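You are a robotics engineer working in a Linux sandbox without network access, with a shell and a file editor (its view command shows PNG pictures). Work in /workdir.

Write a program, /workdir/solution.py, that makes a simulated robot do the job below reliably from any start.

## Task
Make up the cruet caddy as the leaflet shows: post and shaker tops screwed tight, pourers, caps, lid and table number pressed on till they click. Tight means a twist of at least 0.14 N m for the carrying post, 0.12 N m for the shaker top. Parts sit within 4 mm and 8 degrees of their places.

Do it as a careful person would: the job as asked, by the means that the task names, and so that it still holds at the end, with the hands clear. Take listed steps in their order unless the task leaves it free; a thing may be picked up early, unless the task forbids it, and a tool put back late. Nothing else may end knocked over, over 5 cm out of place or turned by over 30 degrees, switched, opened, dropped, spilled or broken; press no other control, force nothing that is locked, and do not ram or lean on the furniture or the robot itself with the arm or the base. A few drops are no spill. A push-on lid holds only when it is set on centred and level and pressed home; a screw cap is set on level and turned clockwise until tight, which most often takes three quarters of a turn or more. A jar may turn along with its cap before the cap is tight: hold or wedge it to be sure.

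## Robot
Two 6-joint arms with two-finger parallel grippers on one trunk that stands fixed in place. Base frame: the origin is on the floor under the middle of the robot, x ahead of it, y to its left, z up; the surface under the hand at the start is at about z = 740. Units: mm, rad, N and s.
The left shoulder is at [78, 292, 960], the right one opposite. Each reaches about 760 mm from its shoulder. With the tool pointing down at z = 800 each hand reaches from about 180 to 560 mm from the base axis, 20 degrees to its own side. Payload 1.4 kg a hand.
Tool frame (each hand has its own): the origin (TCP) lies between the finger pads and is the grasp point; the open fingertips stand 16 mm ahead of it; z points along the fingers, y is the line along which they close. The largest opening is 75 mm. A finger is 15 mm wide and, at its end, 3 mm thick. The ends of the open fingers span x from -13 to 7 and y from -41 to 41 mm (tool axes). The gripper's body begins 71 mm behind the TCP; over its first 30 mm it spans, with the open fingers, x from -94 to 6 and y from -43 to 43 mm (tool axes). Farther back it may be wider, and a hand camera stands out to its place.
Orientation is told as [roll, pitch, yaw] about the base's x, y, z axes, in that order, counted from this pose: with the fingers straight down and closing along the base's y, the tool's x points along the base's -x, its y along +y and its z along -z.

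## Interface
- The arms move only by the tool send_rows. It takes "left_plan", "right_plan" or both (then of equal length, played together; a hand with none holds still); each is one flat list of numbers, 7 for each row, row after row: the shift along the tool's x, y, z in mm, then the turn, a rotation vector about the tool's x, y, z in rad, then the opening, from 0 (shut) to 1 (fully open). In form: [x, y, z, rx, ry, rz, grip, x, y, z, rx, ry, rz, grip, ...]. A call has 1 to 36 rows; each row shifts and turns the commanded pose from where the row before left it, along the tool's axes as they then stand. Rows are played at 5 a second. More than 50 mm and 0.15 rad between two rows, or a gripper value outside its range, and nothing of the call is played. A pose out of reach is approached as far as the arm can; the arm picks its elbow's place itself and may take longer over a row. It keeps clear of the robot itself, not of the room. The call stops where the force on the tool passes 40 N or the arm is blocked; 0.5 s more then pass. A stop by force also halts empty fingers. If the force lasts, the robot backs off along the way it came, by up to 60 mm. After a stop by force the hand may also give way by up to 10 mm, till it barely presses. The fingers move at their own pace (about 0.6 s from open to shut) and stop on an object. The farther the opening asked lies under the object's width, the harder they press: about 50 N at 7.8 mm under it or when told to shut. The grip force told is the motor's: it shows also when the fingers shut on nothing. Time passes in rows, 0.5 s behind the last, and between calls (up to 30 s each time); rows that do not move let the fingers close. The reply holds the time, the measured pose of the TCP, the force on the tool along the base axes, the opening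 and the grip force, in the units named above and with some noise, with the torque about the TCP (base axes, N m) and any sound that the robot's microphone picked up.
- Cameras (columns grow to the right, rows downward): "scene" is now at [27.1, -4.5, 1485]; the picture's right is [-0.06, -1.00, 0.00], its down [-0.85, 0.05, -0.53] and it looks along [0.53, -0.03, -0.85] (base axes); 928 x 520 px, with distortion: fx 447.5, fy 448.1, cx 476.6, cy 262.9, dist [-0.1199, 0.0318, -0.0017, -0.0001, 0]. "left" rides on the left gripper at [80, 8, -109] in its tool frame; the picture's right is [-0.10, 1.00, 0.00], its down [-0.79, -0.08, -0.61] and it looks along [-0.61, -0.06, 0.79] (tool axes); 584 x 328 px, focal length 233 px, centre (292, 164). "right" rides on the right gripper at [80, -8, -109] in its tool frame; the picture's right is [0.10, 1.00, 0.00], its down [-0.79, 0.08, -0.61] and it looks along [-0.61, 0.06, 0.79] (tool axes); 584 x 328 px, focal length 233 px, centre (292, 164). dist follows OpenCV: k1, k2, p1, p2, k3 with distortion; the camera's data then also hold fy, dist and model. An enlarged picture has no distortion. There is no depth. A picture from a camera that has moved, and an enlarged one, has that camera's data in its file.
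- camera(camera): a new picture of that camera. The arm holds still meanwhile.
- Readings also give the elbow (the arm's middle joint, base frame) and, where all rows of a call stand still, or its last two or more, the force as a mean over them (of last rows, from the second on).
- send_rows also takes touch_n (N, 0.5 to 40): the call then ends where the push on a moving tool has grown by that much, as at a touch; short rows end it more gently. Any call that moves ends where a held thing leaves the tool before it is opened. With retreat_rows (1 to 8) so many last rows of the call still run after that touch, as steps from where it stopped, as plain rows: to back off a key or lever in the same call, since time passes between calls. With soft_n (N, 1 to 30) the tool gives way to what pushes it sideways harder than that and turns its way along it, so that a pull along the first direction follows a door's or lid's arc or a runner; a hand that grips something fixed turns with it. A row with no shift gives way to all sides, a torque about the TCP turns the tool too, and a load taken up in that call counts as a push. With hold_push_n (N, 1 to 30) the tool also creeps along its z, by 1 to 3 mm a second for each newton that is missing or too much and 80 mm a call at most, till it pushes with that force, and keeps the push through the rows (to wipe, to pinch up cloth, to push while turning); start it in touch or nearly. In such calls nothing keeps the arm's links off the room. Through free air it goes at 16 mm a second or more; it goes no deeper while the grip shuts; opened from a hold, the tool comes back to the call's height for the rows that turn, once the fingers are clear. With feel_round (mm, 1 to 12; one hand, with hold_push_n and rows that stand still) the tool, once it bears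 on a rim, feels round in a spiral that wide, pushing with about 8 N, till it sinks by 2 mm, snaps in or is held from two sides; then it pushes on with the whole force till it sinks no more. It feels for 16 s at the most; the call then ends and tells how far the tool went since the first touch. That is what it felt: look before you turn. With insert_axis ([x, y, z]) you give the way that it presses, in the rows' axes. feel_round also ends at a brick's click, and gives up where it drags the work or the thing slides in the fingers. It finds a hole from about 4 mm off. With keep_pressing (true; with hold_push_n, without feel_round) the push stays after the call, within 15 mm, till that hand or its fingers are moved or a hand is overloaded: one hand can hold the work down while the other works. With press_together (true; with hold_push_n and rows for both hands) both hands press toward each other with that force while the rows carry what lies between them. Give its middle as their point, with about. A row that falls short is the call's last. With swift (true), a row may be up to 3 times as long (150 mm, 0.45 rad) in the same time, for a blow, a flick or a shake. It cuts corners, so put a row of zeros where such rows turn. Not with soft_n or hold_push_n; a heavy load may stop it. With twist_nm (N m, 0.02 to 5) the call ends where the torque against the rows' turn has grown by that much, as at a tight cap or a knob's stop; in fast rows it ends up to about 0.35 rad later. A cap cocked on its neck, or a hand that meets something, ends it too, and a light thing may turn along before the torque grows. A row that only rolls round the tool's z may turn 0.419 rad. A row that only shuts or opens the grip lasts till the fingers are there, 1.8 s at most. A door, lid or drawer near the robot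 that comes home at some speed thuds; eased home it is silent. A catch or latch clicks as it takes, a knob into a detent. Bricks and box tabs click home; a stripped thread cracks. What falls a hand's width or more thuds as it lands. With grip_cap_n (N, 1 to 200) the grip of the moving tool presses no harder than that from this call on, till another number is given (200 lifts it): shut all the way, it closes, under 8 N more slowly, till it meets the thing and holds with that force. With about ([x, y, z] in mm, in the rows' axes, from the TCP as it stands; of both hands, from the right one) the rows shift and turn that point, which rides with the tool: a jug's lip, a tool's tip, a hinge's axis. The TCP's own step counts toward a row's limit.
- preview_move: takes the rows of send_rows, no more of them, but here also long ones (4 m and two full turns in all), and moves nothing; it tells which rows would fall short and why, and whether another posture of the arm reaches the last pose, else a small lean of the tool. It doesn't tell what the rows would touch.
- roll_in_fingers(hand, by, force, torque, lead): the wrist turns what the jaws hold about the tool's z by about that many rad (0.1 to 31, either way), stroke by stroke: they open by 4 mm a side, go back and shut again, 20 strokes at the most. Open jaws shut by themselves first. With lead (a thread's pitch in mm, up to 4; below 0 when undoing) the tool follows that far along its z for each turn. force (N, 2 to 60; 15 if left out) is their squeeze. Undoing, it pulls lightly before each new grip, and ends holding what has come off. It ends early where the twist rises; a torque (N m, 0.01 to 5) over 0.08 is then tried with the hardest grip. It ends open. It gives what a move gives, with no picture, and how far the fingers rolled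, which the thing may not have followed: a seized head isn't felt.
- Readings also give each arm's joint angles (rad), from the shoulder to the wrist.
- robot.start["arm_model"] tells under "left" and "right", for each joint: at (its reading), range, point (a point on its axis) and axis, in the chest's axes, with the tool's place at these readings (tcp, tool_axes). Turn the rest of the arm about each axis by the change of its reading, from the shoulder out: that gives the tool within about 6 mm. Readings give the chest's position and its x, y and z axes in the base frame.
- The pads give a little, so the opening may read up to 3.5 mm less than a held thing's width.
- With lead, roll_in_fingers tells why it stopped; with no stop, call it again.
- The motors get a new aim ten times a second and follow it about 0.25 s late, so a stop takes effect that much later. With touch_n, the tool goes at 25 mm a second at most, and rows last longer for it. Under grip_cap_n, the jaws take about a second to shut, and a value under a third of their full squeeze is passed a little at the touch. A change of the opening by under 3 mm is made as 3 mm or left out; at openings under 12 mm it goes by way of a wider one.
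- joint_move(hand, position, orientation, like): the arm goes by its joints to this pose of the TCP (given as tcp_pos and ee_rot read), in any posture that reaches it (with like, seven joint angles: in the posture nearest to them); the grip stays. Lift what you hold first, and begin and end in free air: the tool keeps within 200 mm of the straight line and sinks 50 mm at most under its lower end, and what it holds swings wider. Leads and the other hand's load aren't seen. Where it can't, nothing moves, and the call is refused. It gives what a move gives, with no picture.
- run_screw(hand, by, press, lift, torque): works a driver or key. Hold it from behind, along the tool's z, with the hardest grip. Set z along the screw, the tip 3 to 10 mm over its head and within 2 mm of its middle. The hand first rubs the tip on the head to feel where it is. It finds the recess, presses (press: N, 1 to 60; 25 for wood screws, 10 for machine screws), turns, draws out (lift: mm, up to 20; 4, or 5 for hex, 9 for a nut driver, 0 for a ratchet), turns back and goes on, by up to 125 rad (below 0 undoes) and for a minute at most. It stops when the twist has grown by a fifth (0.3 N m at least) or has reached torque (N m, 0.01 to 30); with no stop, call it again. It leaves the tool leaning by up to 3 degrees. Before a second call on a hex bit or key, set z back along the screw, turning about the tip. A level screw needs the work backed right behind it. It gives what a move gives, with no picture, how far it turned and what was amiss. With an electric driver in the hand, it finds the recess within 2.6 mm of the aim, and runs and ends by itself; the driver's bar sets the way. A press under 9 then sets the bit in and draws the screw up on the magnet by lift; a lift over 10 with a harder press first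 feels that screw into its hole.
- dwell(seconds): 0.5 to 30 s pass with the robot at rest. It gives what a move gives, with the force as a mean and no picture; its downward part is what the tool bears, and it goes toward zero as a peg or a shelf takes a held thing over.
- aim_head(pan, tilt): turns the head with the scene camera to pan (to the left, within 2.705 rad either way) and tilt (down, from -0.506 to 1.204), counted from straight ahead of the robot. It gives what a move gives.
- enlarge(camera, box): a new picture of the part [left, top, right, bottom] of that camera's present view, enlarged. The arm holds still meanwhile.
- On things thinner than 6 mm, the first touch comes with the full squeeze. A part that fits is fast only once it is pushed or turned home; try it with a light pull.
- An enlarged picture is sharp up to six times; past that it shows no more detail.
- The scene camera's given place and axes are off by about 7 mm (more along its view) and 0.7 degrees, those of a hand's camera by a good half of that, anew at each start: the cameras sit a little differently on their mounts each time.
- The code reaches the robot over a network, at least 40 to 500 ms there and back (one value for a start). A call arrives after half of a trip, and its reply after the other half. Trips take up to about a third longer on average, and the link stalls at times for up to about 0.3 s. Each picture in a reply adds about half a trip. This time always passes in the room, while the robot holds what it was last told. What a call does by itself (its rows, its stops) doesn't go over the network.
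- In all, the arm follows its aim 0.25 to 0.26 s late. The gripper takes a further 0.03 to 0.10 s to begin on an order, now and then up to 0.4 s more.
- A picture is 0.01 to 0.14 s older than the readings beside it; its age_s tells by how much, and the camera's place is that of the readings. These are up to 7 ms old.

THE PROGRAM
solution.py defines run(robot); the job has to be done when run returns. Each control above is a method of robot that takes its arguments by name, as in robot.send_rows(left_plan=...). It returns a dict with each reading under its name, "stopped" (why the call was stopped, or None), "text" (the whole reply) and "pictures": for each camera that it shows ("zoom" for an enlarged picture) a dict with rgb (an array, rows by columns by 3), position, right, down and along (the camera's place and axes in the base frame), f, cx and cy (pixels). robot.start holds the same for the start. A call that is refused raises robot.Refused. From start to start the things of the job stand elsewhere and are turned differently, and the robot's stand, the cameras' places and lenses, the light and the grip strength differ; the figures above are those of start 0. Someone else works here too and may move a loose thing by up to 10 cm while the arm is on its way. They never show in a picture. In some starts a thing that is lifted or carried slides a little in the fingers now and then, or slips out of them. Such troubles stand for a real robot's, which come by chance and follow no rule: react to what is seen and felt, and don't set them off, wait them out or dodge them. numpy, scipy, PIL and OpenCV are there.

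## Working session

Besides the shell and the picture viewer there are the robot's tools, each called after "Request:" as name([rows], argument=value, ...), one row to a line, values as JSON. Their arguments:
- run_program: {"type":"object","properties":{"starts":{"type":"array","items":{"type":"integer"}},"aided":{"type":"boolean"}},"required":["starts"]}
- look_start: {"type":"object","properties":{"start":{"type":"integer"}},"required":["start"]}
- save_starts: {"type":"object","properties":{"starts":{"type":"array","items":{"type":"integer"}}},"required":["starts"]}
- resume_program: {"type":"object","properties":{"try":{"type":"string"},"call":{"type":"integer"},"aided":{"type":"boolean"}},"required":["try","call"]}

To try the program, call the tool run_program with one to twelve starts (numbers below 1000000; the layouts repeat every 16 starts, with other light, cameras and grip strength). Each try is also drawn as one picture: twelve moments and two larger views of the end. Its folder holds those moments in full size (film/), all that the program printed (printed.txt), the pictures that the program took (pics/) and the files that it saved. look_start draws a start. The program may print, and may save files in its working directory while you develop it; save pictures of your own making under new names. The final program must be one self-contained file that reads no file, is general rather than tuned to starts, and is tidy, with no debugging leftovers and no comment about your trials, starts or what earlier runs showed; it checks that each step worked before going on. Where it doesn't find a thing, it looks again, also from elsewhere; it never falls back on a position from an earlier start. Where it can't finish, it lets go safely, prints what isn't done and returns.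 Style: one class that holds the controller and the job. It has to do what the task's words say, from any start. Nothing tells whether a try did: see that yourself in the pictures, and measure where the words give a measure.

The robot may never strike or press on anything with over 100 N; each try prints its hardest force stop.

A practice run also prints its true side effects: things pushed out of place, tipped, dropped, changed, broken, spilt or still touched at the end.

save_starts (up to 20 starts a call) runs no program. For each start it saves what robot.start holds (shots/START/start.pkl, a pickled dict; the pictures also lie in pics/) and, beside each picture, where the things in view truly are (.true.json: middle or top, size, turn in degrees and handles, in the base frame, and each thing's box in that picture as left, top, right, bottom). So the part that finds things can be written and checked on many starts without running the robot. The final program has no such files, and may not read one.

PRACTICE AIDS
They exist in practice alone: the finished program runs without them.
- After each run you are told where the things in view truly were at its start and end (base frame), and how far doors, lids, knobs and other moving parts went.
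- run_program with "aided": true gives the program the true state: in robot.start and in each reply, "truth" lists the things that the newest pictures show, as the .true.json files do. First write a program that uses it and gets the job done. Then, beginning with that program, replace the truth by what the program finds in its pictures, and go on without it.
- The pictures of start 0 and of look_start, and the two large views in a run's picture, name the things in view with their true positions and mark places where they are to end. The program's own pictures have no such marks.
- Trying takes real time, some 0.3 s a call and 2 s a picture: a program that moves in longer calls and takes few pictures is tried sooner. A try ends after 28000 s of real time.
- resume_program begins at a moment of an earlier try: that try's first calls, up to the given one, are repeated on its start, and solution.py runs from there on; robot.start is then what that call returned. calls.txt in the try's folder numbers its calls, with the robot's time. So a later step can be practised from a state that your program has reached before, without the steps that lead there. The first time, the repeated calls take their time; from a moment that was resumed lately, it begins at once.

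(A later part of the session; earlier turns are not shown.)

```bash
cd /workdir && cat src/a_head.py src/b_shapes.py src/b_table.py
```

```text
"""Makes up the cruet caddy in the order of its leaflet, with two soft arms and three cameras."""
from itertools import product
from types import SimpleNamespace as Record

import cv2
import numpy as np
from scipy.ndimage import gaussian_filter1d, maximum_filter
from scipy.sparse.csgraph import dijkstra
from scipy.spatial import ConvexHull
from scipy.spatial.transform import Rotation

# ---------------------------------------------------------------------------------------------
# Poses: 4 x 4 matrices, in mm and rad. Most functions also take stacks of them.
# ---------------------------------------------------------------------------------------------
TABLE = 740.0
X, Y, Z = np.eye(3)
DEG = np.pi / 180
DOWN = np.diag([-1.0, 1.0, -1.0, 1.0])


def unit(v):
    return v / np.maximum(np.linalg.norm(v, axis=-1, keepdims=True), 1e-9)


def shift(v):
    v = np.asarray(v, float)
    pose = np.broadcast_to(np.eye(4), v.shape[:-1] + (4, 4)).copy()
    pose[..., :3, 3] = v
    return pose


def turn(axis, angle=1.0):
    v = np.asarray(axis, float) * np.asarray(angle, float)[..., None]
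    pose = shift(np.zeros(v.shape))
    pose[..., :3, :3] = Rotation.from_rotvec(v.reshape(-1, 3)).as_matrix().reshape(v.shape + (3,))
    return pose


def inverse(pose):
    back = pose.copy()
    back[..., :3, :3] = np.swapaxes(pose[..., :3, :3], -1, -2)
    back[..., :3, 3] = -np.einsum("...ji,...j->...i", pose[..., :3, :3], pose[..., :3, 3])
    return back


def carry(pose, points):
    """Points of a pose's own frame, told in the outer frame."""
    points = np.asarray(points, float)
    moved = points @ np.swapaxes(pose[..., :3, :3], -1, -2)
    return moved + (pose[..., None, :3, 3] if points.ndim > 1 else pose[..., :3, 3])


def nudged(pose, step):
    """The pose shifted by step[:3] and turned about its own origin by step[3:], in outer axes."""
    moved = turn(step[..., 3:]) @ pose
    moved[..., :3, 3] = pose[..., :3, 3] + step[..., :3]
    return moved


def step_between(start, end):
    """The step for which nudged(start, step) is end."""
    spin = end[..., :3, :3] @ np.swapaxes(start[..., :3, :3], -1, -2)
    spin = Rotation.from_matrix(spin.reshape(-1, 3, 3)).as_rotvec().reshape(spin.shape[:-1])
    return np.concatenate([end[..., :3, 3] - start[..., :3, 3], spin], -1)


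def angle_between(a, b):
    return np.arccos(np.clip(np.sum(unit(a) * unit(b), -1), -1, 1))


def heading(v):
    return np.arctan2(v[..., 1], v[..., 0])


def wrapped(angle, period=2 * np.pi):
    return (angle + period / 2) % period - period / 2


def lever(start, end):
    """Maps a step of one pose to the step of another that is fixed to it."""
    matrix = np.eye(6)
    matrix[:3, 3:] = np.cross(np.eye(3), end[:3, 3] - start[:3, 3]).T
    return matrix


def in_axes(pose):
    """Maps a step told in a pose's own axes to the outer axes."""
    return np.kron(np.eye(2), pose[:3, :3])


def spread(shifts, turns, axes=np.eye(4)):
    """Covariance of a step, from its deviations in mm and degrees along the given axes."""
    sigma = np.concatenate([np.broadcast_to(shifts, 3), np.broadcast_to(turns, 3) * DEG])
    return in_axes(axes) @ np.diag(sigma ** 2) @ in_axes(axes).T


def changed(record, **fields):
    return Record(**{**vars(record), **fields})


# ---------------------------------------------------------------------------------------------
# The parts. Each has its origin in the middle of its underside and z up, as it stands at the end.
# ---------------------------------------------------------------------------------------------
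def box_corners(low, high):
    return np.array([(x, y, z) for x in (low[0], high[0]) for y in (low[1], high[1])
                     for z in (low[2], high[2])], float)


def box_lines(low, high):
    corners = box_corners(low, high)
    return [(corners[i], corners[i | bit]) for i in range(8) for bit in (1, 2, 4) if not i & bit]


def level_frame(x, y, z, length, width):
    lines = box_lines((x - length / 2, y - width / 2, z), (x + length / 2, y + width / 2, z + 1))
    return [(start, end) for start, end in lines if start[2] == end[2] == z]


def centred_box(length, width, height):
    return (-length / 2, -width / 2, 0), (length / 2, width / 2, height)


def make_shape(profile=(), creases=(), boxes=(), hulls=(), rings=(), lines=(), colour=None, spots=None):
    """A profile of (radius, height) turned about z, boxes and convex hulls, and the edges that show.

    Creases are circles round z, rings level circles elsewhere; spots are points that show the colour.
    """
    profile = np.array(profile, float).reshape(-1, 2)
    solids = [box_corners(*box) for box in boxes] + [np.array(hull, float) for hull in hulls]
    rim = np.concatenate(solids + [np.c_[profile[:, :1] * way[:2], profile[:, 1]] for way in (X, -X, Y, -Y)])
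    middle = (rim.min(0) + rim.max(0)) / 2
    circle = turn(Z, np.arange(16) * np.pi / 8)[:, :3, 0]
    drums = [np.concatenate([radius * circle + z * Z for radius, z in ends]) for ends in zip(profile, profile[1:])]
    return Record(
        cones=np.hstack([profile[:-1], profile[1:]]), boxes=np.array(boxes, float),
        hulls=[np.unique(ConvexHull(solid).equations.round(6), axis=0) for solid in solids],
        rings=[(0, 0, z, radius) for radius, z in creases] + list(rings),
        lines=[np.array(line, float) for line in lines], colour=colour, spots=spots, rim=rim, skin=solids + drums,
        middle=middle, radius=np.linalg.norm(rim - middle, axis=1).max(), height=rim[:, 2].max())


def turned_shape(profile, creases, colour, coloured, stripes=()):
    """A turned part; creases are indices of its profile, coloured is (radius, from, to)."""
    radius, low, high = coloured
    spots = [(radius * np.cos(2.4 * i), radius * np.sin(2.4 * i), z) for i, z in enumerate(np.linspace(low, high, 24))]
    stripes = [(np.max(profile, 0)[0] + 0.2, z) for z in stripes]
    return make_shape(profile, [profile[i] for i in creases] + stripes, colour=colour, spots=np.array(spots))


def box_shape(size, colour, lines=(), coloured=None, **more):
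    box = centred_box(*size)
    low, high = np.array(coloured or box, float)
    spots = low + (high - low) * (0.1 + 0.8 * (np.outer(np.arange(48) + 0.5, [1 / 48, 0.618, 0.755]) % 1))
    return make_shape(boxes=[box], lines=box_lines(*box) + list(lines), colour=colour, spots=spots, **more)


BLOCK_TOP = 30.0
CRUET = [(0, 0), (22.5, 0), (24.2, 2.3), (24.2, 66), (22.4, 75.4), (18.4, 82), (14.5, 88.4), (11.8, 95),
         (11.4, 108.3), (12.3, 109.3), (12.3, 111.1), (11.4, 112.1), (8, 112.1), (8, 90), (0, 90)]
CRUET_STRIPES = (34.1, 36.1, 56.3, 58.3)
SHAKER = [(0, 0), (16.5, 0), (18.05, 2.1), (18.05, 46), (17, 49.4), (13.6, 49.4), (13.6, 62.3), (11.4, 62.3),
          (11.4, 56), (0, 56)]
SHAKER_STRIPES = (24.2, 25.5, 42.7, 44)
SHAPES = {
    "block": box_shape((240, 164, BLOCK_TOP), "wood",
                       level_frame(-57.2, 61, BLOCK_TOP, 88, 24.6) + level_frame(57.6, 61, BLOCK_TOP, 92, 6),
                       rings=[(-75, 8, BLOCK_TOP, 25.6), (75, 8, BLOCK_TOP, 25.6), (-75, -54, BLOCK_TOP, 19.2),
                              (75, -54, BLOCK_TOP, 19.2), (0, -54, BLOCK_TOP, 17.2)]),
    "stand": box_shape((160, 80, 20), "white", level_frame(0, 0, 2, 160, 80),
                       rings=[(-50, 0, 20, 8.15), (0, 0, 20, 8.15), (55, 0, 20, 13.7)]),
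    "holder": box_shape((100, 44, 22), "wood"),
    "leaflet": box_shape((424, 4, 300), "white", coloured=((-210, -2, 0), (210, 2, 30))),
    "menu": box_shape((89.4, 3.6, 124.8), "red", [((-44.7, y, 99.7), (44.7, y, 99.7)) for y in (-1.8, 1.8)],
                      ((-44.7, -1.8, 100), (44.7, 1.8, 124.8))),
    "napkins": box_shape((84.4, 22, 85), "white"),
    "oil": turned_shape(CRUET, (2, 10, 12), "green", (14, 10, 80), CRUET_STRIPES),
    "vinegar": turned_shape(CRUET, (2, 10, 12), "red", (14, 10, 80), CRUET_STRIPES),
    "salt": turned_shape(SHAKER, (2, 6, 7), "white", (11, 5, 50), SHAKER_STRIPES),
    "pepper": turned_shape(SHAKER, (2, 6, 7), "black", (11, 5, 50), SHAKER_STRIPES),
    "pot": turned_shape([(0, 0), (14.5, 0), (16, 2.6), (16, 45), (13, 45), (13, 54), (10.9, 54), (10, 54), (10, 68),
                         (0, 68)], (2, 3, 5), "yellow", (10, 5, 38), (21.8, 23, 38.5, 39.8)),
    "lid": turned_shape([(0, 0), (16, 0), (16, 25.6), (15.1, 25.6), (15.1, 29), (8, 30.5), (0, 31)], (1, 2, 4),
                        "blue", (10, 5, 27)),
    "top": turned_shape([(0, 0), (17.45, 0), (17.45, 12.2), (15.95, 15.9), (8, 17.8), (1, 18.3), (0, 18.3)],
                        (1, 2, 3, 5), "steel", (8, 14, 17)),
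    "number": turned_shape([(0, 0), (16.1, 0), (16.1, 21.6), (13, 24.6), (0, 24.6)], (1, 2, 3), "white", (9, 15, 24)),
    "post": turned_shape([(0, 0), (12.5, 0), (12.5, 13), (6, 13.5), (6, 101), (7, 101), (13.95, 108), (13.95, 133),
                          (10.4, 137.7), (3.5, 137.7), (3.5, 148), (0, 148)], (1, 2, 6, 7, 10), "wood", (8, 112, 134)),
    "pourer": turned_shape([(0, 0), (6.5, 0), (7.5, 1), (7.5, 10.5), (11.5, 10.5), (11.5, 20.2), (10.2, 21.4),
                            (4.4, 21.4), (3.05, 31.2), (2.75, 50.5), (0, 50.5)], (2, 4, 5, 9), "wood", (4, 1, 9)),
    "cap": turned_shape([(0, 0), (3.3, 0), (6.55, 0), (7.15, 0.6), (7.15, 16), (4.9, 18), (0, 18)], (1, 3, 4, 5), "black",
                        (4, 3, 15), (10.9,)),
}

# Brightness, redness and blueness against the table, as logarithms of ratios, and their tolerances.
COLOURS = {
    "wood": ((-0.35, 0.21, -0.29), (0.35, 0.08, 0.1)), "green": ((-0.62, -0.4, -0.58), (0.35, 0.15, 0.2)),
    "red": ((-0.75, 0.87, 0.1), (0.45, 0.25, 0.13)), "white": ((0.25, -0.02, 0.07), (0.18, 0.06, 0.07)),
    "black": ((-1.03, 0, 0.1), (0.3, 0.08, 0.1)), "yellow": ((-0.45, 0.2, -1.1), (0.3, 0.1, 0.35)),
    "steel": ((-0.2, 0, 0.03), (0.2, 0.05, 0.06)), "blue": ((-0.5, -0.48, 0.71), (0.35, 0.2, 0.25)),
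}

# Where a part may be gripped: at which height, how far behind the fingertips, and how little that is liked.
CRUET_GRIPS = (60, 14, 0), (50, 14, 0.5), (104.5, 8, 5)
SHAKER_GRIPS = (39, 10, 0), (34, 10, 0.5)
GRIPS = {
    "oil": CRUET_GRIPS, "vinegar": CRUET_GRIPS, "salt": SHAKER_GRIPS, "pepper": SHAKER_GRIPS,
    "pot": ((37, 10, 0), (33, 10, 0.5)), "lid": ((18, 10, 0), (22, 10, 0.5)), "top": ((12.5, 7, 0),),
    "number": ((13, 9, 0), (16, 9, 0.5)), "post": ((123, 13, 0),), "pourer": ((16, 7, 0), (41, 7, 3)),
    "cap": ((10, 7, 0), (5, 7, 2), (14, 7, 2)), "menu": ((108, 14, 0), (90, 14, 0.5)), "napkins": ((70, 14, 0), (58, 14, 0.5)),
}
# How a part may wait on the table, standing (False) or lying (True), if not just standing.
RESTS = {"menu": (), "post": (), "pourer": (True,), "cap": (False, True)}

# The leaflet's steps, and for each part: what it sits on, where, and how deep it goes in. The heights
# of the screwed parts are those before screwing.
STEPS = (("post",), ("number",), ("menu", "napkins"), ("oil", "vinegar"), ("pourer 1", "pourer 2"), ("cap 1", "cap 2"),
         ("salt", "pot", "pepper"), ("top 1", "top 2"), ("lid",))
SEATS = {
    "post": ("block", (0, 8, 34), 8), "number": ("post", (0, 0, 136.6), 11.4),
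    "menu": ("block", (57.6, 61, 12), 18), "napkins": ("block", (-57.0, 61, 12), 18),
    "oil": ("block", (-75, 8, 12), 18), "vinegar": ("block", (75, 8, 12), 18),
    "pourer 1": ("oil", (0, 0, 100.5), 11.5), "pourer 2": ("vinegar", (0, 0, 100.5), 11.5),
    "cap 1": ("pourer 1", (0, 0, 40), 10.5), "cap 2": ("pourer 2", (0, 0, 40), 10.5),
    "salt": ("block", (-75, -54, 12), 18), "pot": ("block", (0, -54, 12), 18), "pepper": ("block", (75, -54, 12), 18),
    "top 1": ("salt", (0, 0, 56), 6.3), "top 2": ("pepper", (0, 0, 56), 6.3), "lid": ("pot", (0, 0, 45), 23),
}
# Screwed parts: the thread's pitch and length.
THREADS = {"post": (1.0, 4.0), "top": (3.0, 6.0)}
# Pressed parts: the push that the grip can give them, and the height and opening for a push with the fingertips.
PRESSES = {"number": (20, 24.6, 0), "pourer": (8, 21.4, 13), "cap": (8, 18, 0), "lid": (20, 31, 0)}
# What stands at a fixed place on another thing at first.
PARTNERS = {"post": ("stand", (55, 0, 4)), "holder": ("menu", (0, 0, -4))}
# Where a part is tried, along the camera's line of sight and across it, till it goes in.
PECKS = ((0, 0), (0, 0), (1.5, 0), (-1.5, 0), (0, 1.3), (0, -1.3), (1.8, 1.4), (-1.8, -1.4), (1.8, -1.4), (-1.8, 1.4),
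         (3.2, 0), (-3.2, 0))
```

```bash
cd /workdir && cat src/d_arm.py src/e_grasp.py
```

```text
# ---------------------------------------------------------------------------------------------
# The arms: joint angles, how the true hand strays from its readings, and what it would touch.
# ---------------------------------------------------------------------------------------------
SIDES = {"left": 1, "right": -1}
OTHER = {"left": "right", "right": "left"}
FULL_STRETCH = 514.0
LOWEST = np.array([-2.58, -1.3, 0.0, -1.53, 0.04, -2.05])
HIGHEST = np.array([2.58, 2.05, 3.05, 1.53, 3.10, 2.05])
KNUCKLE = np.array([-44, 0, -166.3])
HAND_CORNERS = np.array([(x, y, -76, 47) for x in (-81, -7) for y in (-33, 33)]
                        + [(0, -35, 8, 34), (0, 35, 8, 34), (85, 0, -122, 41), (*KNUCKLE, 59)])
FINGERTIP = 16.0
PINCH = 8 * Z
FULLY_OPEN = 75.0
COMPLIANCE = 1e-3 / np.array([88, 250, 250, 10.6, 10.5, 10])
FRICTION = np.array([0.07, 0.19, 0.21, 0.35, 0.26, 0.35]) * DEG
ROW_WEIGHTS = np.array([1, 1, 1, 150, 150, 150.0])


def arm_base(side):
    return np.array([60.0, 300.0 * side, 960.0])


def parked_tool(side):
    return shift(arm_base(side)) @ turn(Z, 75 * DEG * side) @ shift([270, 0, 40]) @ DOWN


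def read_tool(reply, hand):
    pose = shift(reply[hand + "_tcp_pos"])
    pose[:3, :3] = Rotation.from_euler("xyz", reply[hand + "_ee_rot"]).as_matrix()
    return pose @ DOWN


def posture(side, tool):
    """Joint angles, axes and pivots for tool poses."""
    tool_x, tool_z = tool[..., :3, 0], tool[..., :3, 2]
    knuckle = carry(tool, KNUCKLE)
    radial = unit((knuckle - arm_base(side)) * [1, 1, 0])
    across = np.cross(Z, radial)
    swing = np.arcsin(np.clip(np.sum(tool_z * across, -1), -1, 1))
    pitch = np.arctan2(np.sum(tool_z * radial, -1), -tool_z[..., 2])[..., None]
    hinge = np.cos(pitch) * radial + np.sin(pitch) * Z
    roll = np.arctan2(np.sum(np.cross(hinge, tool_x) * tool_z, -1), -np.sum(hinge * tool_x, -1))
    wrist = knuckle - 74 * (np.sin(pitch) * radial - np.cos(pitch) * Z)
    shoulder = arm_base(side) + 20 * radial
    out, up = np.sum((wrist - shoulder) * radial, -1), wrist[..., 2] - shoulder[..., 2]
    upper, fore = 264.0, np.hypot(245, 60)
    bend = np.arccos(np.clip((out ** 2 + up ** 2 - upper ** 2 - fore ** 2) / (2 * upper * fore), -1, 1))
    lean = np.arctan2(out, up) - np.arctan2(fore * np.sin(bend), upper + fore * np.cos(bend))
    bend = bend + np.arctan2(60, 245)
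    elbow = shoulder + upper * (np.sin(lean)[..., None] * radial + np.cos(lean)[..., None] * Z)
    angles = np.stack([-heading(radial), lean, bend, np.pi - pitch[..., 0] - lean - bend, np.pi / 2 + swing, roll], -1)
    return Record(angles=angles, stretch=np.hypot(out, up),
                  axes=np.stack([Z + 0 * across, across, across, across, hinge, tool_z], -2),
                  pivots=np.stack([shoulder - 20 * radial, shoulder, elbow, wrist, knuckle, knuckle], -2))


def bent(side, tools, changes):
    """The tool poses after turns about the joints' axes."""
    arm = posture(side, tools)
    for joint in reversed(range(6)):
        pivots = arm.pivots[..., joint, :]
        tools = shift(pivots) @ turn(arm.axes[..., joint, :], changes[..., joint]) @ shift(-pivots) @ tools
    return tools


def leads_for_push(side, tools, point, force):
    """How far each soft joint must aim ahead for a point of the tool to push with a force."""
    arm = posture(side, tools)
    return COMPLIANCE * (np.cross(arm.axes, carry(tools, point)[..., None, :] - arm.pivots) @ force)


def signed_distance(offsets):
    """Distance to a box or a cylinder, from how far a point lies beyond each pair of its faces."""
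    return np.linalg.norm(np.maximum(offsets, 0), axis=-1) + np.minimum(offsets.max(-1), 0)


def leeway(side, readings):
    """How far the joints are from their limits, or at 100 mm a rad, the hand from full reach and from the body."""
    arm = posture(side, readings)
    x, y, z = np.moveaxis(carry(readings, HAND_CORNERS[:, :3]), -1, 0)
    trunk = signed_distance(np.stack([x - 150, np.abs(y) - 430, z - 870], -1))
    base = signed_distance(np.stack([np.hypot(x - 60, y - 300 * side) - 60, z - 1040], -1))
    gap = np.minimum((np.minimum(trunk, base) - HAND_CORNERS[:, 3]).min(-1), FULL_STRETCH - arm.stretch)
    return np.minimum(np.minimum(arm.angles - LOWEST, HIGHEST - arm.angles).min(-1), gap / 100)


STRAY_SIZES = np.r_[[2.5 * DEG] * 6, [12] * 3, [0.9 * DEG] * 3, [1.5] * 3, [0.4 * DEG] * 3, [0.8 * DEG] * 3]


def stray_slopes(side, tool):
    """The tool's step for each of an arm's errors: joint zeros, the base's pose, the tool's, and sag."""
    arm = posture(side, tool)
    tip = tool[..., None, :3, 3]
    joints = np.concatenate([np.cross(arm.axes, tip - arm.pivots), arm.axes], -1)
    own, outer = np.swapaxes(tool[..., :3, :3], -1, -2), np.broadcast_to(np.eye(3), tool.shape[:-2] + (3, 3))
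    base_turns = np.concatenate([np.cross(outer, tip - arm_base(side)), outer], -1)
    load = np.cross(arm.axes, tip - 100 * own[..., 2:, :] - 44 * own[..., :1, :] - arm.pivots)[..., 2:] / 200
    rows = [joints, np.concatenate([outer, 0 * outer], -1), base_turns, np.concatenate([own, 0 * own], -1),
            np.concatenate([0 * own, own], -1), (joints * load)[..., 2:5, :]]
    return np.swapaxes(np.concatenate(rows, -2), -1, -2)


def finger_section(z):
    """A finger's far edge, inner face and outer face at z, in the tool's frame with the jaws shut."""
    return (np.interp(z, (-57, -50, -35, 16), (-94, -82, -54, -5.5)), np.interp(z, (-55, 10), (3.5, 0)),
            np.interp(z, (-52, -12, 16), (25.5, 7.9, 3.2)))


def finger_balls():
    balls = []
    for z in (14.7, 11.5, 8, 3, -3, -10, -18, -27, -37, -48, -58):
        far, inner, outer = finger_section(z)
        radius = (outer - inner) / 2
        count = int(np.ceil((6.5 - far) / max(2 * radius, 5)))
        balls += [(x, inner + radius, z, radius) for x in np.linspace(far + radius, 6.5 - radius, count)]
    return np.array(balls)


FINGER_EDGES = [((5.55, 3.28, 14.5), (5.7, 7.75, -11.24)), ((5.7, 7.75, -11.24), (5.97, 14.45, -28)),
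                ((5, 0, 15.87), (-5.34, 0, 15.87)), ((-5.34, 0, 15.87), (-19.8, 0.07, 0)),
                ((5.6, 0.2, 15.7), (5.8, 2.4, 15.7))]
FINGER_BALLS = finger_balls()
BODY_BALLS = np.array(
    [(x, y, -76, 14) for x in np.linspace(-81, -7, 4) for y in np.linspace(-33, 33, 4)]
    + [(-44, 0, z, 32) for z in (-105, -135, -165)] + [(-79, 0, -102, 19)]
    + [(x, 0, -124, 8) for x in range(-5, 70, 14)] + [(85, y, -122, 14) for y in (-8, 8)]
    + [(x, y, z, 4.5) for x, z in ((96.3, -123.5), (86, -113), (84, -132)) for y in (-17.5, 0, 17.5)], float)
HAND_BALLS = np.concatenate([FINGER_BALLS, FINGER_BALLS * [1, -1, 1, 1], BODY_BALLS])
BALL_SIDES = np.repeat([1, -1, 0], [len(FINGER_BALLS), len(FINGER_BALLS), len(BODY_BALLS)])


def hand_balls(tools, openings):
    """Centres of the hand's balls at each tool pose."""
    half_gaps = tools[:, :3, 1] * np.reshape(openings, (-1, 1)) / 2
    return carry(tools, HAND_BALLS[:, :3]) + BALL_SIDES[:, None] * half_gaps[:, None]


def hand_shape(opening):
    """The fingers and the palm, as they stand in the way of a view."""
    hulls = [[(x, way * (opening / 2 + y), z) for z in levels for far, *faces in [finger_section(z)]
              for x in (far + 0.3, 5.4) for y in faces] for way in (-1, 1) for levels in ((16, -12), (-12, -52, -70))]
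    lines = [[(x, way * (opening / 2 + y), z) for x, y, z in line] for way in (-1, 1) for line in FINGER_EDGES]
    return changed(make_shape(hulls=hulls, lines=lines), middle=np.zeros(3))


def shape_balls(shape):
    """Balls that fill a shape."""
    balls = []
    for low, high in shape.boxes:
        radius = max((high - low).min() / 2, 3)
        steps = [np.linspace(a + min(radius, (b - a) / 2), b - min(radius, (b - a) / 2), int((b - a) / 18) + 1)
                 for a, b in zip(low, high)]
        balls += [(*point, radius) for point in np.stack(np.meshgrid(*steps), -1).reshape(-1, 3)]
    for r0, z0, r1, z1 in shape.cones[shape.cones[:, 3] > shape.cones[:, 1] + 3]:
        radius = max(r0, r1)
        inset = min(radius, (z1 - z0) / 2)
        balls += [(0, 0, z, radius) for z in np.linspace(z0 + inset, z1 - inset, int((z1 - z0) / 12) + 1)]
    return np.array(balls)


def distance_to(shape, points):
    """Distance from points, given in the shape's frame, to the shape."""
    offsets = [np.abs(points - (low + high) / 2) - (high - low) / 2 for low, high in shape.boxes]
    radial = np.hypot(points[:, 0], points[:, 1])
    for r0, z0, r1, z1 in shape.cones[shape.cones[:, 3] > shape.cones[:, 1]]:
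        offsets.append(np.stack([radial - max(r0, r1), np.abs(points[:, 2] - (z0 + z1) / 2) - (z1 - z0) / 2], -1))
    return np.min([signed_distance(offset) for offset in offsets], 0)


def gap_to(things, centres, radii, enough=40.0):
    """For each set of balls, its gap to the nearest of the things, up to enough."""
    gaps = np.full(centres.shape[:-1], enough)
    radii = np.broadcast_to(radii, gaps.shape)
    low, high = centres.min(-2) - radii.max() - enough, centres.max(-2) + radii.max() + enough
    for thing in things:
        rim = carry(thing.pose, box_corners(thing.shape.rim.min(0), thing.shape.rim.max(0)))
        sets = np.flatnonzero(np.all((rim.max(0) > low) & (rim.min(0) < high), -1))
        outside = np.maximum(rim.min(0) - centres[sets], centres[sets] - rim.max(0)).max(-1)
        rows, columns = np.nonzero(outside < radii[sets] + enough)
        near = sets[rows], columns
        if len(rows):
            local = carry(inverse(thing.pose), centres[near])
            gaps[near] = np.minimum(gaps[near], distance_to(thing.shape, local) - radii[near])
    return gaps.min(-1)


def arm_balls(side, tools, openings):
    """Centres and radii of balls that fill the hand, the wrist and the forearm at each tool pose."""
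    arm = posture(side, tools)
    elbow, wrist, knuckle = arm.pivots[:, 2], arm.pivots[:, 3], arm.pivots[:, 4]
    links = [knuckle + 45 * arm.axes[:, 4], knuckle - 30 * arm.axes[:, 4]]
    links += [wrist + (elbow - wrist) * share for share in (0, 0.25, 0.5, 0.75, 1)]
    return (np.concatenate([hand_balls(tools, openings), np.stack(links, 1)], 1),
            np.r_[HAND_BALLS[:, 3], 48, 35, 50, 55, 60, 60, 60])


def gaps_between(centres, radii, others, sizes):
    """For each set of balls, its gap to one other set."""
    return (np.linalg.norm(centres[:, :, None] - others, axis=-1) - radii[:, None] - sizes).min((1, 2))


def limb_balls(side, tool):
    """Balls that cover an arm from the shoulder to the palm."""
    centres, radii = arm_balls(side, tool[None], 0.0)
    shoulder, elbow = posture(side, tool).pivots[1:3]
    upper = np.c_[np.linspace(shoulder, elbow, 6), np.full(6, 55)]
    return np.concatenate([np.c_[centres[0], radii + 2][2 * len(FINGER_BALLS):], upper])


def clearance(side, tools, openings, things):
    """The gap from an arm to the things and the table; the fingertips may come close to the table."""
    centres, radii = arm_balls(side, tools, openings)
    above_table = centres[..., 2] - radii - TABLE + np.where(radii < 4, 10, 0)
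    return np.minimum(gap_to(things, centres, radii), above_table.min(-1))


def way_length(start, end):
    step = step_between(start, end)
    return np.linalg.norm(step[..., :3], axis=-1) + 150 * np.linalg.norm(step[..., 3:], axis=-1)


def straight(start, end):
    shares = np.linspace(0, 1, int(way_length(start, end) / 8) + 2)
    return nudged(start, np.outer(shares, step_between(start, end)))


def swing(side, start, end):
    """Tool poses from start to end that swing round the arm's base and turn the wrist's joints evenly."""
    ends = np.array([start, end])
    knuckles = carry(ends, KNUCKLE) - arm_base(side)
    wrists = Rotation.from_matrix((turn(Z, -heading(knuckles)) @ ends @ DOWN)[:, :3, :3]).as_euler("YXZ")
    first, last = np.c_[heading(knuckles), np.hypot(*knuckles.T[:2]), knuckles[:, 2], wrists]
    count = int(np.abs(last - first) @ (500, 1, 1, 200, 200, 100) / 14) + 2
    azimuth, radius, height, pitch, sway, roll = np.linspace(first, last, count).T
    return (shift(arm_base(side)) @ turn(Z, azimuth) @ shift(np.c_[radius, 0 * radius, height])
            @ turn(Y, pitch) @ turn(X, sway) @ turn(Z, roll) @ DOWN @ shift(-KNUCKLE))


def levelled(poses):
    """The poses, each turned the shortest way till its z points up."""
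    axes = poses[..., :3, 2]
    return nudged(poses, np.concatenate([0 * axes, unit(np.cross(axes, Z)) * angle_between(axes, Z)[..., None]], -1))


def paced(side, poses, pace):
    """Poses one row apart along a way, at pace mm a row, with a gentle start and end."""
    steps = step_between(poses[:-1], poses[1:])
    joints = np.abs(np.diff(posture(side, poses).angles, axis=0)).max(-1)
    times = np.r_[0, np.cumsum(1e-6 + np.max([np.linalg.norm(steps[:, :3], axis=1) / pace, joints / 0.15,
                                              np.linalg.norm(steps[:, 3:], axis=1) / np.minimum(0.14, pace / 120)], 0))]
    count = int(np.ceil(times[-1])) + 3 * int(times[-1] > 1.5)
    speeds = np.minimum(np.minimum(np.arange(1, count + 1), np.arange(count, 0, -1)), 2.5)
    moments = np.cumsum(speeds) / speeds.sum() * times[-1]
    index = np.clip(np.searchsorted(times, moments) - 1, 0, len(steps) - 1)
    return nudged(poses[index], steps[index] * ((moments - times[index]) / np.diff(times)[index])[:, None])


# ---------------------------------------------------------------------------------------------
# Grasps: tool poses in a part's own frame, each with a cost that says how little it is liked.
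# ---------------------------------------------------------------------------------------------
SPINS = turn(Z, np.arange(36) * 10 * DEG)
NO_SPIN = np.eye(4)[None]


def is_turned(thing):
    return len(thing.shape.cones) > 0


def is_upright(thing):
    return thing.pose[2, 2] > 0.8


def leaning_tool(tilt):
    """The tool pointing down, then leant so that it points along x and its camera sinks."""
    return turn(Y, -tilt) @ DOWN


def girth(shape, grasps):
    """How wide a part is between the pads."""
    if not len(shape.cones):
        return np.full(grasps.shape[:-2], np.ptp(shape.rim[:, 1]))
    r0, z0, r1, z1 = shape.cones.T
    heights = np.clip(carry(grasps, PINCH)[..., 2:], 0, shape.height)
    near = (np.maximum(z0, z1) > heights - 3) & (np.minimum(z0, z1) < heights + 3)
    return 2 * np.where(near, np.maximum(r0, r1), 0).max(-1)


def sound_grasps(kind, grasps, costs):
    """Those of the grasps, with their costs, in which only the pads touch the part."""
    grasps, part = np.array(grasps), Record(pose=np.eye(4), shape=SHAPES[kind])
    sound = gap_to([part], hand_balls(grasps, girth(part.shape, grasps)), HAND_BALLS[:, 3]) > -2.5
    return grasps[sound], np.array(costs)[sound]


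def standing_grasps(kind):
    grasps, costs = [], []
    for (height, depth, cost), tilt in product(GRIPS[kind], (0, 10, 20, 30, 40, 48, 54, 60, 68, 76, -15, -30)):
        if height > np.hypot(depth, 6.5):
            grasps.append(shift(height * Z) @ leaning_tool(tilt * DEG) @ shift((depth - FINGERTIP) * Z))
            costs.append((tilt / 35) ** 2 + cost)
    return sound_grasps(kind, grasps, costs)


def pressing_poses(kind):
    """Tool poses with the fingertips' lowest edge on a standing part, that edge's middle, and their costs."""
    tilts = np.array([0, 10, 20, 30, 38, 46, 54, -10, -20]) * DEG
    edges = np.outer(6 * np.sign(tilts), X) + FINGERTIP * Z
    return shift(PRESSES[kind][1] * Z) @ leaning_tool(tilts) @ shift(-edges), edges, (tilts / 0.4) ** 2


def flat_grasps(kind):
    grasps, costs = [], []
    for (height, depth, cost), tilt, along in product(GRIPS[kind], (0, 15, 30, 45, 60, 75, 88, -15, -30, -45, -60),
                                                      (0, -15, -33, 15, 33)):
        if along * tilt <= 0 and (cost == 0 or abs(along) == 33 or tilt == 0):
            grip = shift([along, 0, height]) @ leaning_tool(tilt * DEG) @ shift((depth - FINGERTIP) * Z)
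            grasps += [grip, turn(Z, np.pi) @ grip]
            costs += [(tilt / 45) ** 2 + (along / 28) ** 2 + cost] * 2
    return sound_grasps(kind, grasps, costs)


def lying_grasps(thing):
    """Grasps from above, with the fingertips just off the table and short of the part's underside."""
    radius = thing.shape.rim[:, 0].max()
    rise = min(radius - 1.5 - 2 * (radius > 10), 10)
    tilts = np.array([0, 10, 20, 30, 40, 46, 50, 53, -10, -20, -28, -34]) * DEG
    grasps, costs = [], []
    for (height, _, cost), tilt, end in product(GRIPS[thing.kind], tilts, (0, np.pi)):
        down = np.array([np.sin(tilt), 0, np.cos(tilt)])
        corner = np.array([6.25 * np.clip(tilt / 0.5, -1, 1), 0, FINGERTIP])
        pinch = corner - (rise - (6.25 * abs(down[0]) - corner[0] * down[0])) * down
        facing = shift(carry(thing.pose, height * Z)) @ turn(Z, heading(thing.pose[:3, 2]) + end)
        grasps.append(inverse(thing.pose) @ facing @ leaning_tool(tilt) @ shift(-pinch))
        costs.append((tilt / 0.7) ** 2 + cost)
    return sound_grasps(thing.kind, grasps, costs)


def grasp_choices(thing):
    """A resting thing's grasps and their costs; for each, the poses from which closing leads to it, and theirs.

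    A standing turned part is the same from all sides. Other things turn a little to meet the pads.
    """
    if is_turned(thing) and is_upright(thing):
        grasps, costs = standing_grasps(thing.kind)
        return grasps, costs, SPINS[None] @ grasps[:, None], np.zeros((len(grasps), len(SPINS)))
    if is_turned(thing):
        grasps, costs = lying_grasps(thing)
        skews, middles = np.array([0, 12, -12, 22, -22, 32, -32, 42, -42]) * DEG, shift(carry(grasps, PINCH) * Z)[:, None]
        picks = middles @ turn(thing.pose[2, :3], skews) @ inverse(middles) @ grasps[:, None]
        return grasps, costs, picks, np.tile((skews / 0.22) ** 2, (len(grasps), 1))
    grasps, costs = flat_grasps(thing.kind)
    skews = np.array([0, 7, -7, 13, -13, 20, -20]) * DEG
    picks = grasps[:, None] @ shift(PINCH) @ turn(X, skews) @ shift(-PINCH)
    leans = np.outer(np.hypot(grasps[:, 0, 0], grasps[:, 1, 0]), skews)
    return grasps, costs, picks, np.where(np.abs(leans) < 14 * DEG, (leans / 0.1) ** 2 + (skews / 0.22) ** 2, np.inf)
```

```bash
cd /workdir && cat src/f_belief.py src/g_motion.py
```

```text
KINDS = {name: name.split()[0] for name in (
    "block", "oil", "vinegar", "pot", "pepper", "lid", "menu", "holder", "leaflet", "stand", "post", "salt", "napkins",
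    "number", "pourer 1", "pourer 2", "top 1", "top 2", "cap 1", "cap 2")}
LOCAL_STRAY = spread(1.0, 0.25)
BLOCK_SLIDE = spread([1, 1, 0], [0, 0, 0.4])


class Setback(Exception):
    """A step did not work; the text says how."""


class CruetCaddy:
    """The controller and the job.

    One Kalman filter holds the errors of the scene camera, of both arms with their cameras, and of
    every thing's pose. Each outline that is found in a picture corrects all of them together.
    """

    def __init__(self, robot):
        self.robot, self.things, self.handled = robot, {}, set()
        self.hand, self.clicked, self.span, self.floor = "left", False, (0.0, 0.0), TABLE
        self.target, self.shunned = None, []
        self.seats = {name: Record(base=base, place=np.array(place, float), entry=entry, turned=0.0, tight=False, done=False)
                      for name, (base, place, entry) in SEATS.items()}
        self.random = np.random.default_rng(0)
        sizes = {"scene": 6, **dict.fromkeys(KINDS, 6)}
        for hand in SIDES:
            sizes.update({hand: len(STRAY_SIZES), hand + " local": 6, hand + " mount": 6})
        ends = np.cumsum(list(sizes.values()))
        self.slots = {name: slice(end - size, end) for (name, size), end in zip(sizes.items(), ends)}
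        self.doubt = np.zeros((ends[-1], ends[-1]))
        self.scene_error = np.zeros(6)
        self.loosen("scene", spread(6, 0.6))
        self.cameras = {camera: plain_view(camera, picture) for camera, picture in robot.start["pictures"].items()}
        self.arms = {}
        for hand, side in SIDES.items():
            reading = read_tool(robot.start, hand)
            mount = inverse(reading) @ self.cameras[hand].given
            self.arms[hand] = Record(
                side=side, reading=reading, aim=reading, stray=np.zeros(len(STRAY_SIZES)), local=np.zeros(6), held=None,
                given_mount=mount, mount=mount, width=robot.start[hand + "_width"], opening=FULLY_OPEN)
            self.loosen(hand, np.diag(STRAY_SIZES ** 2))
            self.loosen(hand + " local", LOCAL_STRAY)
            self.loosen(hand + " mount", spread(3.6, 0.35))

    # ---- The filter ---------------------------------------------------------------------------

    def own(self, name):
        """Picks one body's errors out of all."""
        return np.eye(len(self.doubt))[self.slots[name]]

    def loosen(self, name, noise):
        self.doubt[self.slots[name], self.slots[name]] += noise

    def redefine(self, name, slopes, noise):
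        """A body's errors are from now on these slopes of all errors, and some noise of their own."""
        self.doubt[self.slots[name]] = slopes @ self.doubt
        self.doubt[:, self.slots[name]] = self.doubt @ slopes.T
        self.loosen(name, noise)

    def stray(self, hand, readings):
        arm = self.arms[hand]
        return stray_slopes(arm.side, readings) @ arm.stray + arm.local

    def tool(self, hand):
        """Where the tool truly is."""
        return nudged(self.arms[hand].reading, self.stray(hand, self.arms[hand].reading))

    def reading_for(self, hand, tools, rounds=3):
        readings = tools
        for _ in range(rounds):
            readings = nudged(tools, -self.stray(hand, readings))
        return readings

    def tool_slopes(self, hand):
        arm = self.arms[hand]
        return stray_slopes(arm.side, arm.reading) @ self.own(hand) + self.own(hand + " local")

    def thing_slopes(self, thing):
        if thing.hand is None:
            return self.own(thing.name)
        tool = self.tool(thing.hand)
        slopes = lever(tool, thing.pose) @ self.tool_slopes(thing.hand)
        return slopes + in_axes(tool) @ self.own(thing.name) if thing.name in KINDS else slopes

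    def thing_pose(self, thing):
        thing = self.things.get(thing.name, thing)
        return thing.pose if thing.hand is None else self.tool(thing.hand) @ thing.in_hand

    def view_pose(self, view):
        if view.camera == "scene":
            return view.given @ nudged(np.eye(4), self.scene_error)
        return self.tool(view.camera) @ self.arms[view.camera].mount

    def view_slopes(self, view):
        if view.camera == "scene":
            return in_axes(view.given) @ self.own("scene")
        tool = self.tool(view.camera)
        return (lever(tool, view.pose) @ self.tool_slopes(view.camera)
                + in_axes(tool) @ self.own(view.camera + " mount"))

    def correct(self, change):
        self.scene_error += change[self.slots["scene"]]
        for hand, arm in self.arms.items():
            arm.stray += change[self.slots[hand]]
            arm.local += change[self.slots[hand + " local"]]
            arm.mount = nudged(arm.mount, change[self.slots[hand + " mount"]])
        for name, thing in self.things.items():
            if thing.hand is None:
                thing.pose = nudged(thing.pose, change[self.slots[name]])
            else:
                thing.in_hand = nudged(thing.in_hand, change[self.slots[name]])
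                thing.pose = self.thing_pose(thing)

    def stack_on(self, base):
        """A thing and all that rests on it."""
        return [base] + [thing for other in self.things.values() if other.base == base.name
                         for thing in self.stack_on(other)]

    def jostle(self, base, noise):
        """A thing may have moved by this noise, with all that rests on it."""
        slopes = sum(self.own(thing.name).T @ lever(base.pose, thing.pose) for thing in self.stack_on(base))
        self.doubt += slopes @ noise @ slopes.T

    def put(self, name, pose, noise, base=None):
        """Notes a thing at rest, as sure as the noise and the named thing that it rests on."""
        thing = self.things.setdefault(name, Record(name=name, kind=KINDS[name], shape=SHAPES[KINDS[name]], lead=0.0))
        thing.pose, thing.rest, thing.hand, thing.base = pose, pose, None, base
        slopes = lever(self.things[base].pose, pose) @ self.own(base) if base else 0 * self.own(name)
        self.redefine(name, slopes, noise)
        return thing

    def fingers(self, hand):
        return Record(name=hand + " fingers", kind="fingers", shape=hand_shape(self.arms[hand].width),
                      pose=self.tool(hand), hand=hand, in_hand=np.eye(4))

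    # ---- Looking ------------------------------------------------------------------------------

    def note_reading(self, hand, reading):
        arm = self.arms[hand]
        kept = np.exp(-max(way_length(arm.reading, reading) - 0.5, 0) / 300)
        arm.reading, arm.local = reading, arm.local * kept
        if kept < 1:
            self.redefine(hand + " local", kept * self.own(hand + " local"), (1 - kept ** 2) * LOCAL_STRAY)
        if arm.held:
            arm.held.pose = self.thing_pose(arm.held)

    def call(self, control, **arguments):
        """Calls the robot and notes its readings."""
        reply = getattr(self.robot, control)(**arguments)
        for hand, arm in self.arms.items():
            if hand + "_tcp_pos" in reply:
                self.note_reading(hand, read_tool(reply, hand))
                arm.width = reply[hand + "_width"]
        self.clicked |= "snap" in str(reply.get("heard"))
        return reply

    def whole_view(self, camera):
        """What a camera would take in now."""
        return changed(self.cameras[camera], pose=self.view_pose(self.cameras[camera]))

    def picture(self, camera, points=None, most=6.0):
        """A new view of a camera, enlarged round the points if any are given."""
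        if points is None:
            picture = self.call("camera", camera=camera)["pictures"][camera]
        else:
            box = box_round(self.whole_view(camera), points, most)
            picture = self.call("enlarge", camera=camera, box=box)["pictures"]["zoom"]
        view = plain_view(camera, picture)
        if camera in SIDES:
            self.note_reading(camera, view.given @ inverse(self.arms[camera].given_mount))
        view.pose = self.view_pose(view)
        return view

    def overview(self, zoom, height):
        """The scene camera's view of the whole table and so many mm over its far side, enlarged."""
        whole = self.whole_view("scene")
        corners = np.array([(x, y, z) for x, z in ((170, TABLE), (840, TABLE + height)) for y in (-720, 720)], float)
        points = np.concatenate([corners, corners * [1, 0, 1]])
        pixels, size = raw_pixels(whole, points), np.floor(whole.size / zoom)
        counts = np.ceil(1.06 * np.ptp(pixels, axis=0) / size).astype(int)
        lows = product(*[np.linspace(*ends) for ends in zip(pixels.min(0), pixels.max(0) - size, counts)])
        replies = [self.call("enlarge", camera="scene", box=np.floor([*low, *(low + size)]).tolist()) for low in lows]
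        return pieced([plain_view("scene", reply["pictures"]["zoom"]) for reply in replies], whole, points, zoom)

    def blockers(self, view):
        """All that may stand in the way of a view."""
        limbs = [Record(name=hand + " arm", balls=limb_balls(SIDES[hand], self.tool(hand)))
                 for hand in SIDES if hand != view.camera]
        return [*self.things.values(), *(self.fingers(hand) for hand in SIDES), *limbs]

    def sight(self, view, thing):
        """Fits a thing in a view, within what the filter allows; nothing is noted yet."""
        view.pose = self.view_pose(view)
        thing = changed(thing, pose=self.thing_pose(thing))
        slopes = self.thing_slopes(thing) - lever(view.pose, thing.pose) @ self.view_slopes(view)
        floor = shape_doubt(view, thing)
        view.levels = {factor: changed(level, pose=view.pose) for factor, level in view.levels.items()}
        thing = changed(thing, slopes=slopes, spread=slopes @ self.doubt @ slopes.T + floor, floor=floor)
        return find(view, thing, self.blockers(view))

    def accept(self, view, found):
        """Corrects the filter by a fit."""
        seen, applied = inverse(view.pose) @ found.pose, np.zeros(len(self.doubt))
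        cross = self.doubt @ found.slopes.T
        damping = np.linalg.inv(np.eye(6) + found.information @ (found.slopes @ cross + found.floor))
        for _ in range(3):
            miss = step_between(self.thing_pose(found), self.view_pose(view) @ seen) + found.slopes @ applied
            change = cross @ damping @ (found.pull + found.information @ miss)
            self.correct(change - applied)
            applied = change
        self.doubt -= cross @ damping @ found.information @ cross.T
        self.doubt = (self.doubt + self.doubt.T) / 2
        view.pose = self.view_pose(view)

    def observe(self, view, thing):
        found = self.sight(view, thing)
        if found and found.support > 0.5 and found.surprise < 30:
            self.accept(view, found)

    # ---- Moving -------------------------------------------------------------------------------

    def play(self, hand, aims, **options):
        """Sends the rows that take the arm's aim through these poses, and returns the last reply."""
        arm = self.arms[hand]
        for part in np.array_split(np.array(aims), (len(aims) + 35) // 36):
            steps = step_between(np.eye(4), inverse(np.array([arm.aim, *part[:-1]])) @ part)
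            steps /= np.max([np.linalg.norm(steps[:, :3], axis=1) / 49.9, np.linalg.norm(steps[:, 3:], axis=1) / 0.149,
                             np.ones(len(steps))], 0)[:, None]
            rows = np.c_[steps, np.full(len(part), arm.opening / FULLY_OPEN)]
            reply = self.call("send_rows", **{hand + "_plan": rows.ravel().tolist()}, **options)
            if reply["stopped"]:
                arm.aim = arm.reading
                self.call("dwell", seconds=0.5)
                break
            for step in steps:
                arm.aim = arm.aim @ nudged(np.eye(4), step)
        if arm.held and not self.has_hold(hand, arm.held):
            thing, arm.held = arm.held, None
            self.put(thing.name, thing.rest, spread([3, 3, 0.3], [0.2, 0.2, 4]))
            raise Setback(f"the {thing.name} slipped out of the fingers")
        return reply

    def width_at(self, hand, thing):
        """How wide a thing is where a hand's pads are."""
        return float(girth(thing.shape, inverse(thing.pose) @ self.tool(hand)))

    def has_hold(self, hand, thing):
        return 1.3 < self.arms[hand].width < self.width_at(hand, thing) + 7

    def follow(self, hand, way, pace, force=np.zeros(3), **options):
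        """Moves the true tool along a way, aiming ahead by the joints' friction and by a force to push with."""
        arm = self.arms[hand]
        readings = self.reading_for(hand, way)
        readings[0] = arm.reading
        readings = np.array([arm.reading, *paced(arm.side, readings, pace)])
        joints = stray_slopes(arm.side, readings)[..., :6]
        damped = np.linalg.pinv(joints * ROW_WEIGHTS[:, None], rcond=1e-3) * ROW_WEIGHTS
        leads = [damped[0] @ step_between(arm.reading, arm.aim)]
        for slopes, step in zip(damped[1:], step_between(readings[:-1], readings[1:])):
            leads.append(np.clip(leads[-1] + 5 * slopes @ step, -FRICTION, FRICTION))
        aims = bent(arm.side, readings, leads + leads_for_push(arm.side, readings, PINCH, force))[1:]
        reply = self.play(hand, aims, **options)
        if len(aims) > 3 and not (force.any() or options or reply["stopped"]):
            miss = step_between(readings[-1], arm.reading)
            arm.aim = nudged(arm.aim, miss * np.clip(way_length(readings[-1], arm.reading) / 6, 0.3, 1))
        return reply

    def glide(self, hand, target, pace=14.0, **options):
        return self.follow(hand, straight(self.tool(hand), target), pace, **options)

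    def settle(self, hand, target, point=np.zeros(3), within=0.6):
        """Corrects the tool's place till a point of its frame is where the target pose wants it."""
        arm = self.arms[hand]
        for _ in range(5):
            step = step_between(self.tool(hand) @ shift(point), target @ shift(point))
            if np.linalg.norm(step[:3] * [1, 1, 0.4]) < within and np.linalg.norm(step[3:]) < DEG:
                return
            step[3:] *= np.linalg.norm(step[3:]) > 0.5 * DEG
            self.play(hand, [nudged(arm.aim @ shift(point), step) @ shift(-point)])

    def lower(self, hand, target, point, steered):
        """Steps down to the target, steering over the first mm, till it bears; tells the height that is left."""
        arm, start = self.arms[hand], self.tool(hand)
        gap = lambda: step_between(self.tool(hand) @ shift(point), target @ shift(point))
        height, sunk, least = -gap()[2], 0.0, np.inf
        while -gap()[2] > 0.7 and sunk - (height + gap()[2]) < 6:
            step = gap() * 0.7 * (height + gap()[2] < steered)
            step[3:] = 0
            step[2] = -1.5 if height + gap()[2] < steered + 3 else -2.5
            sunk -= step[2]
            reply = self.play(hand, [nudged(arm.aim, step)])
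            least = min(least, reply[hand + "_force"][2])
            if reply["stopped"] or reply[hand + "_force"][2] > max(least, 0) + 9:
                break
        return -gap()[2]

    def bear(self, hand, rest, point, force):
        """Eases the aim to where a point of the tool, held at a reading, pushes with a force."""
        arm = self.arms[hand]
        aim = bent(arm.side, rest, leads_for_push(arm.side, rest, point, force))
        return self.play(hand, straight(arm.aim, aim)[1:])

    def ease(self, hand):
        """Takes the push off."""
        self.bear(hand, self.arms[hand].reading, PINCH, np.zeros(3))

    def press(self, hand, point, most):
        """Pushes straight down, ever harder till it clicks, and eases off."""
        arm = self.arms[hand]
        rest = arm.reading
        for force in np.arange(6, most + 10, 4):
            if self.clicked:
                break
            reply = self.bear(hand, rest, point, -force * Z)
            if reply["stopped"] or reply[hand + "_force"][2] > most or way_length(rest, arm.reading) > 14 + force:
                break
        self.bear(hand, rest, point, np.zeros(3))

    def set_opening(self, hand, opening, **options):
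        arm = self.arms[hand]
        arm.opening = float(np.clip(opening, 0, FULLY_OPEN))
        return self.play(hand, [arm.aim], **options)

    def room(self, hand, tools):
        """The gap from an arm and its load to everything else, at each pose; none beyond the arm's reach."""
        arm = self.arms[hand]
        centres, radii = arm_balls(arm.side, tools, max(arm.width, arm.opening))
        if arm.held:
            balls = shape_balls(arm.held.shape)
            centres = np.concatenate([centres, carry(tools @ arm.held.in_hand, balls[:, :3])], 1)
            radii = np.r_[radii, balls[:, 3]]
        gaps = gap_to([thing for thing in self.things.values() if thing.hand != hand], centres, radii, 50.0)
        other = OTHER[hand]
        near, sizes = arm_balls(SIDES[other], self.tool(other)[None], self.arms[other].width)
        apart = gaps_between(centres[:, radii > 5], radii[radii > 5], near[0, sizes > 5], sizes[sizes > 5])
        gaps = np.min([gaps, (centres[..., 2] - radii).min(-1) - self.floor, apart - 12], 0)
        least = min(leeway(arm.side, arm.reading) - 0.02, 0)
        return np.where(leeway(arm.side, self.reading_for(hand, tools, 2)) > least, gaps, -np.inf)

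    def leg(self, hand, start, end):
        """The way between two poses; a load that is upright at both stays so."""
        arm = self.arms[hand]
        way = swing(arm.side, start, end)
        if arm.held and min((pose @ arm.held.in_hand)[2, 2] for pose in (start, end)) > 0.99:
            way[1:-1] = levelled(way[1:-1] @ arm.held.in_hand) @ inverse(arm.held.in_hand)
        return way

    def vias(self, hand, start, goal, margin):
        """Random free poses to go by: off the direct way, then off it with any load aslant, then near its ends."""
        chosen = []
        for way, up, lean in ((self.leg(hand, start, goal), 260, 0.0), (swing(SIDES[hand], start, goal), 200, 0.3),
                              (np.array([start, goal]), 110, 0.5)):
            moves = self.random.uniform([-170, -110, 0, -lean, -lean, -0.6], [70, 110, up, lean, lean, 0.6], (150, 6))
            poses = nudged(way[self.random.integers(len(way), size=len(moves))], moves)
            chosen.append(poses[self.room(hand, poses) > margin + 4][:20])
        return np.concatenate(chosen)

    def find_way(self, hand, goal, margin):
        """The shortest way found that keeps the margin; near its ends and straight up from them it may keep less."""
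        ends, load = np.array([self.tool(hand), goal]), self.arms[hand].held
        lifts, gaps = shift(np.outer([0, 30, 60, 100, 140, 190], Z)), self.room(hand, ends) - 1
        nodes = np.concatenate([lifts @ ends[0], lifts @ goal, self.vias(hand, *ends, margin)])
        lengths = way_length(nodes[:, None], nodes[None]) + 40
        if load and is_upright(load):
            lengths += 1000 * angle_between((nodes @ load.in_hand)[:, :3, 2], Z)
        lengths[:, self.room(hand, nodes) < min(margin, *gaps)] = 0
        ways, last = {}, len(lifts)
        for _ in range(300):
            before = dijkstra(lengths, indices=0, return_predecessors=True)[1]
            if before[last] < 0:
                return None
            chain = [last]
            while chain[0] != 0:
                chain.insert(0, before[chain[0]])
            for i, j in zip(chain, chain[1:]):
                if (i, j) not in ways:
                    upward = i // last == j // last < 2
                    way = ways[i, j] = (straight(nodes[i], nodes[j]) if upward else self.leg(hand, nodes[i], nodes[j]))[1:]
                    needs = gaps[i // last] if upward else (gaps + 0.25 * way_length(way[:, None], ends)).min(1)
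                    if not np.all(self.room(hand, way) > np.minimum(needs, margin)):
                        lengths[i, j] = lengths[j, i] = 0
                        break
            else:
                return np.concatenate([ends[:1]] + [ways[pair] for pair in zip(chain, chain[1:])])
        return None

    def edge_away(self, hand):
        """Moves a hand that is hemmed in to the roomiest pose nearby."""
        start = self.tool(hand)
        ends = nudged(start, self.random.uniform(-1, 1, (200, 6)) * [50, 50, 35, 0.15, 0.15, 0.15] + np.r_[15 * Z, 0 * Z])
        worths = self.room(hand, ends) + 60 * np.minimum(leeway(SIDES[hand], self.reading_for(hand, ends, 2)), 0.3)
        need = min(self.room(hand, start[None])[0] - 1.5, 6)
        for end in ends[np.argsort(-worths)]:
            if self.room(hand, straight(start, end)).min() > need:
                return self.glide(hand, end, 6.0)

    def travel(self, hand, goal):
        """Goes to a pose by the roomiest way, slowly where it is narrow."""
        self.hand = hand
        for margin in (30, 20, 13, 8, 5):
            if margin < 15 and self.room(hand, self.tool(hand)[None])[0] < 15:
                self.edge_away(hand)
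            way = self.find_way(hand, goal, margin)
            if way is not None:
                pace = np.clip(-1.3 * maximum_filter(-self.room(hand, way[1:]), 5), 10, 26 if self.arms[hand].held else 40)
                if self.follow(hand, way, pace)["stopped"] or way_length(self.tool(hand), goal) > 40:
                    raise Setback(f"the {hand} arm did not get where it was going")
                return
        raise Setback(f"no free way for the {hand} arm")

    def park(self, hand):
        """Takes a hand aside, out of the head's view; a load stays upright."""
        home, load = parked_tool(SIDES[hand]), self.arms[hand].held
        if load and is_upright(load):
            homes = shift(home[:3, 3]) @ SPINS @ shift(-inverse(load.in_hand)[:3, 3]) @ inverse(load.in_hand)
            home = homes[leeway(SIDES[hand], homes).argmax()]
        if way_length(self.tool(hand), home) > 60:
            self.travel(hand, home)
```

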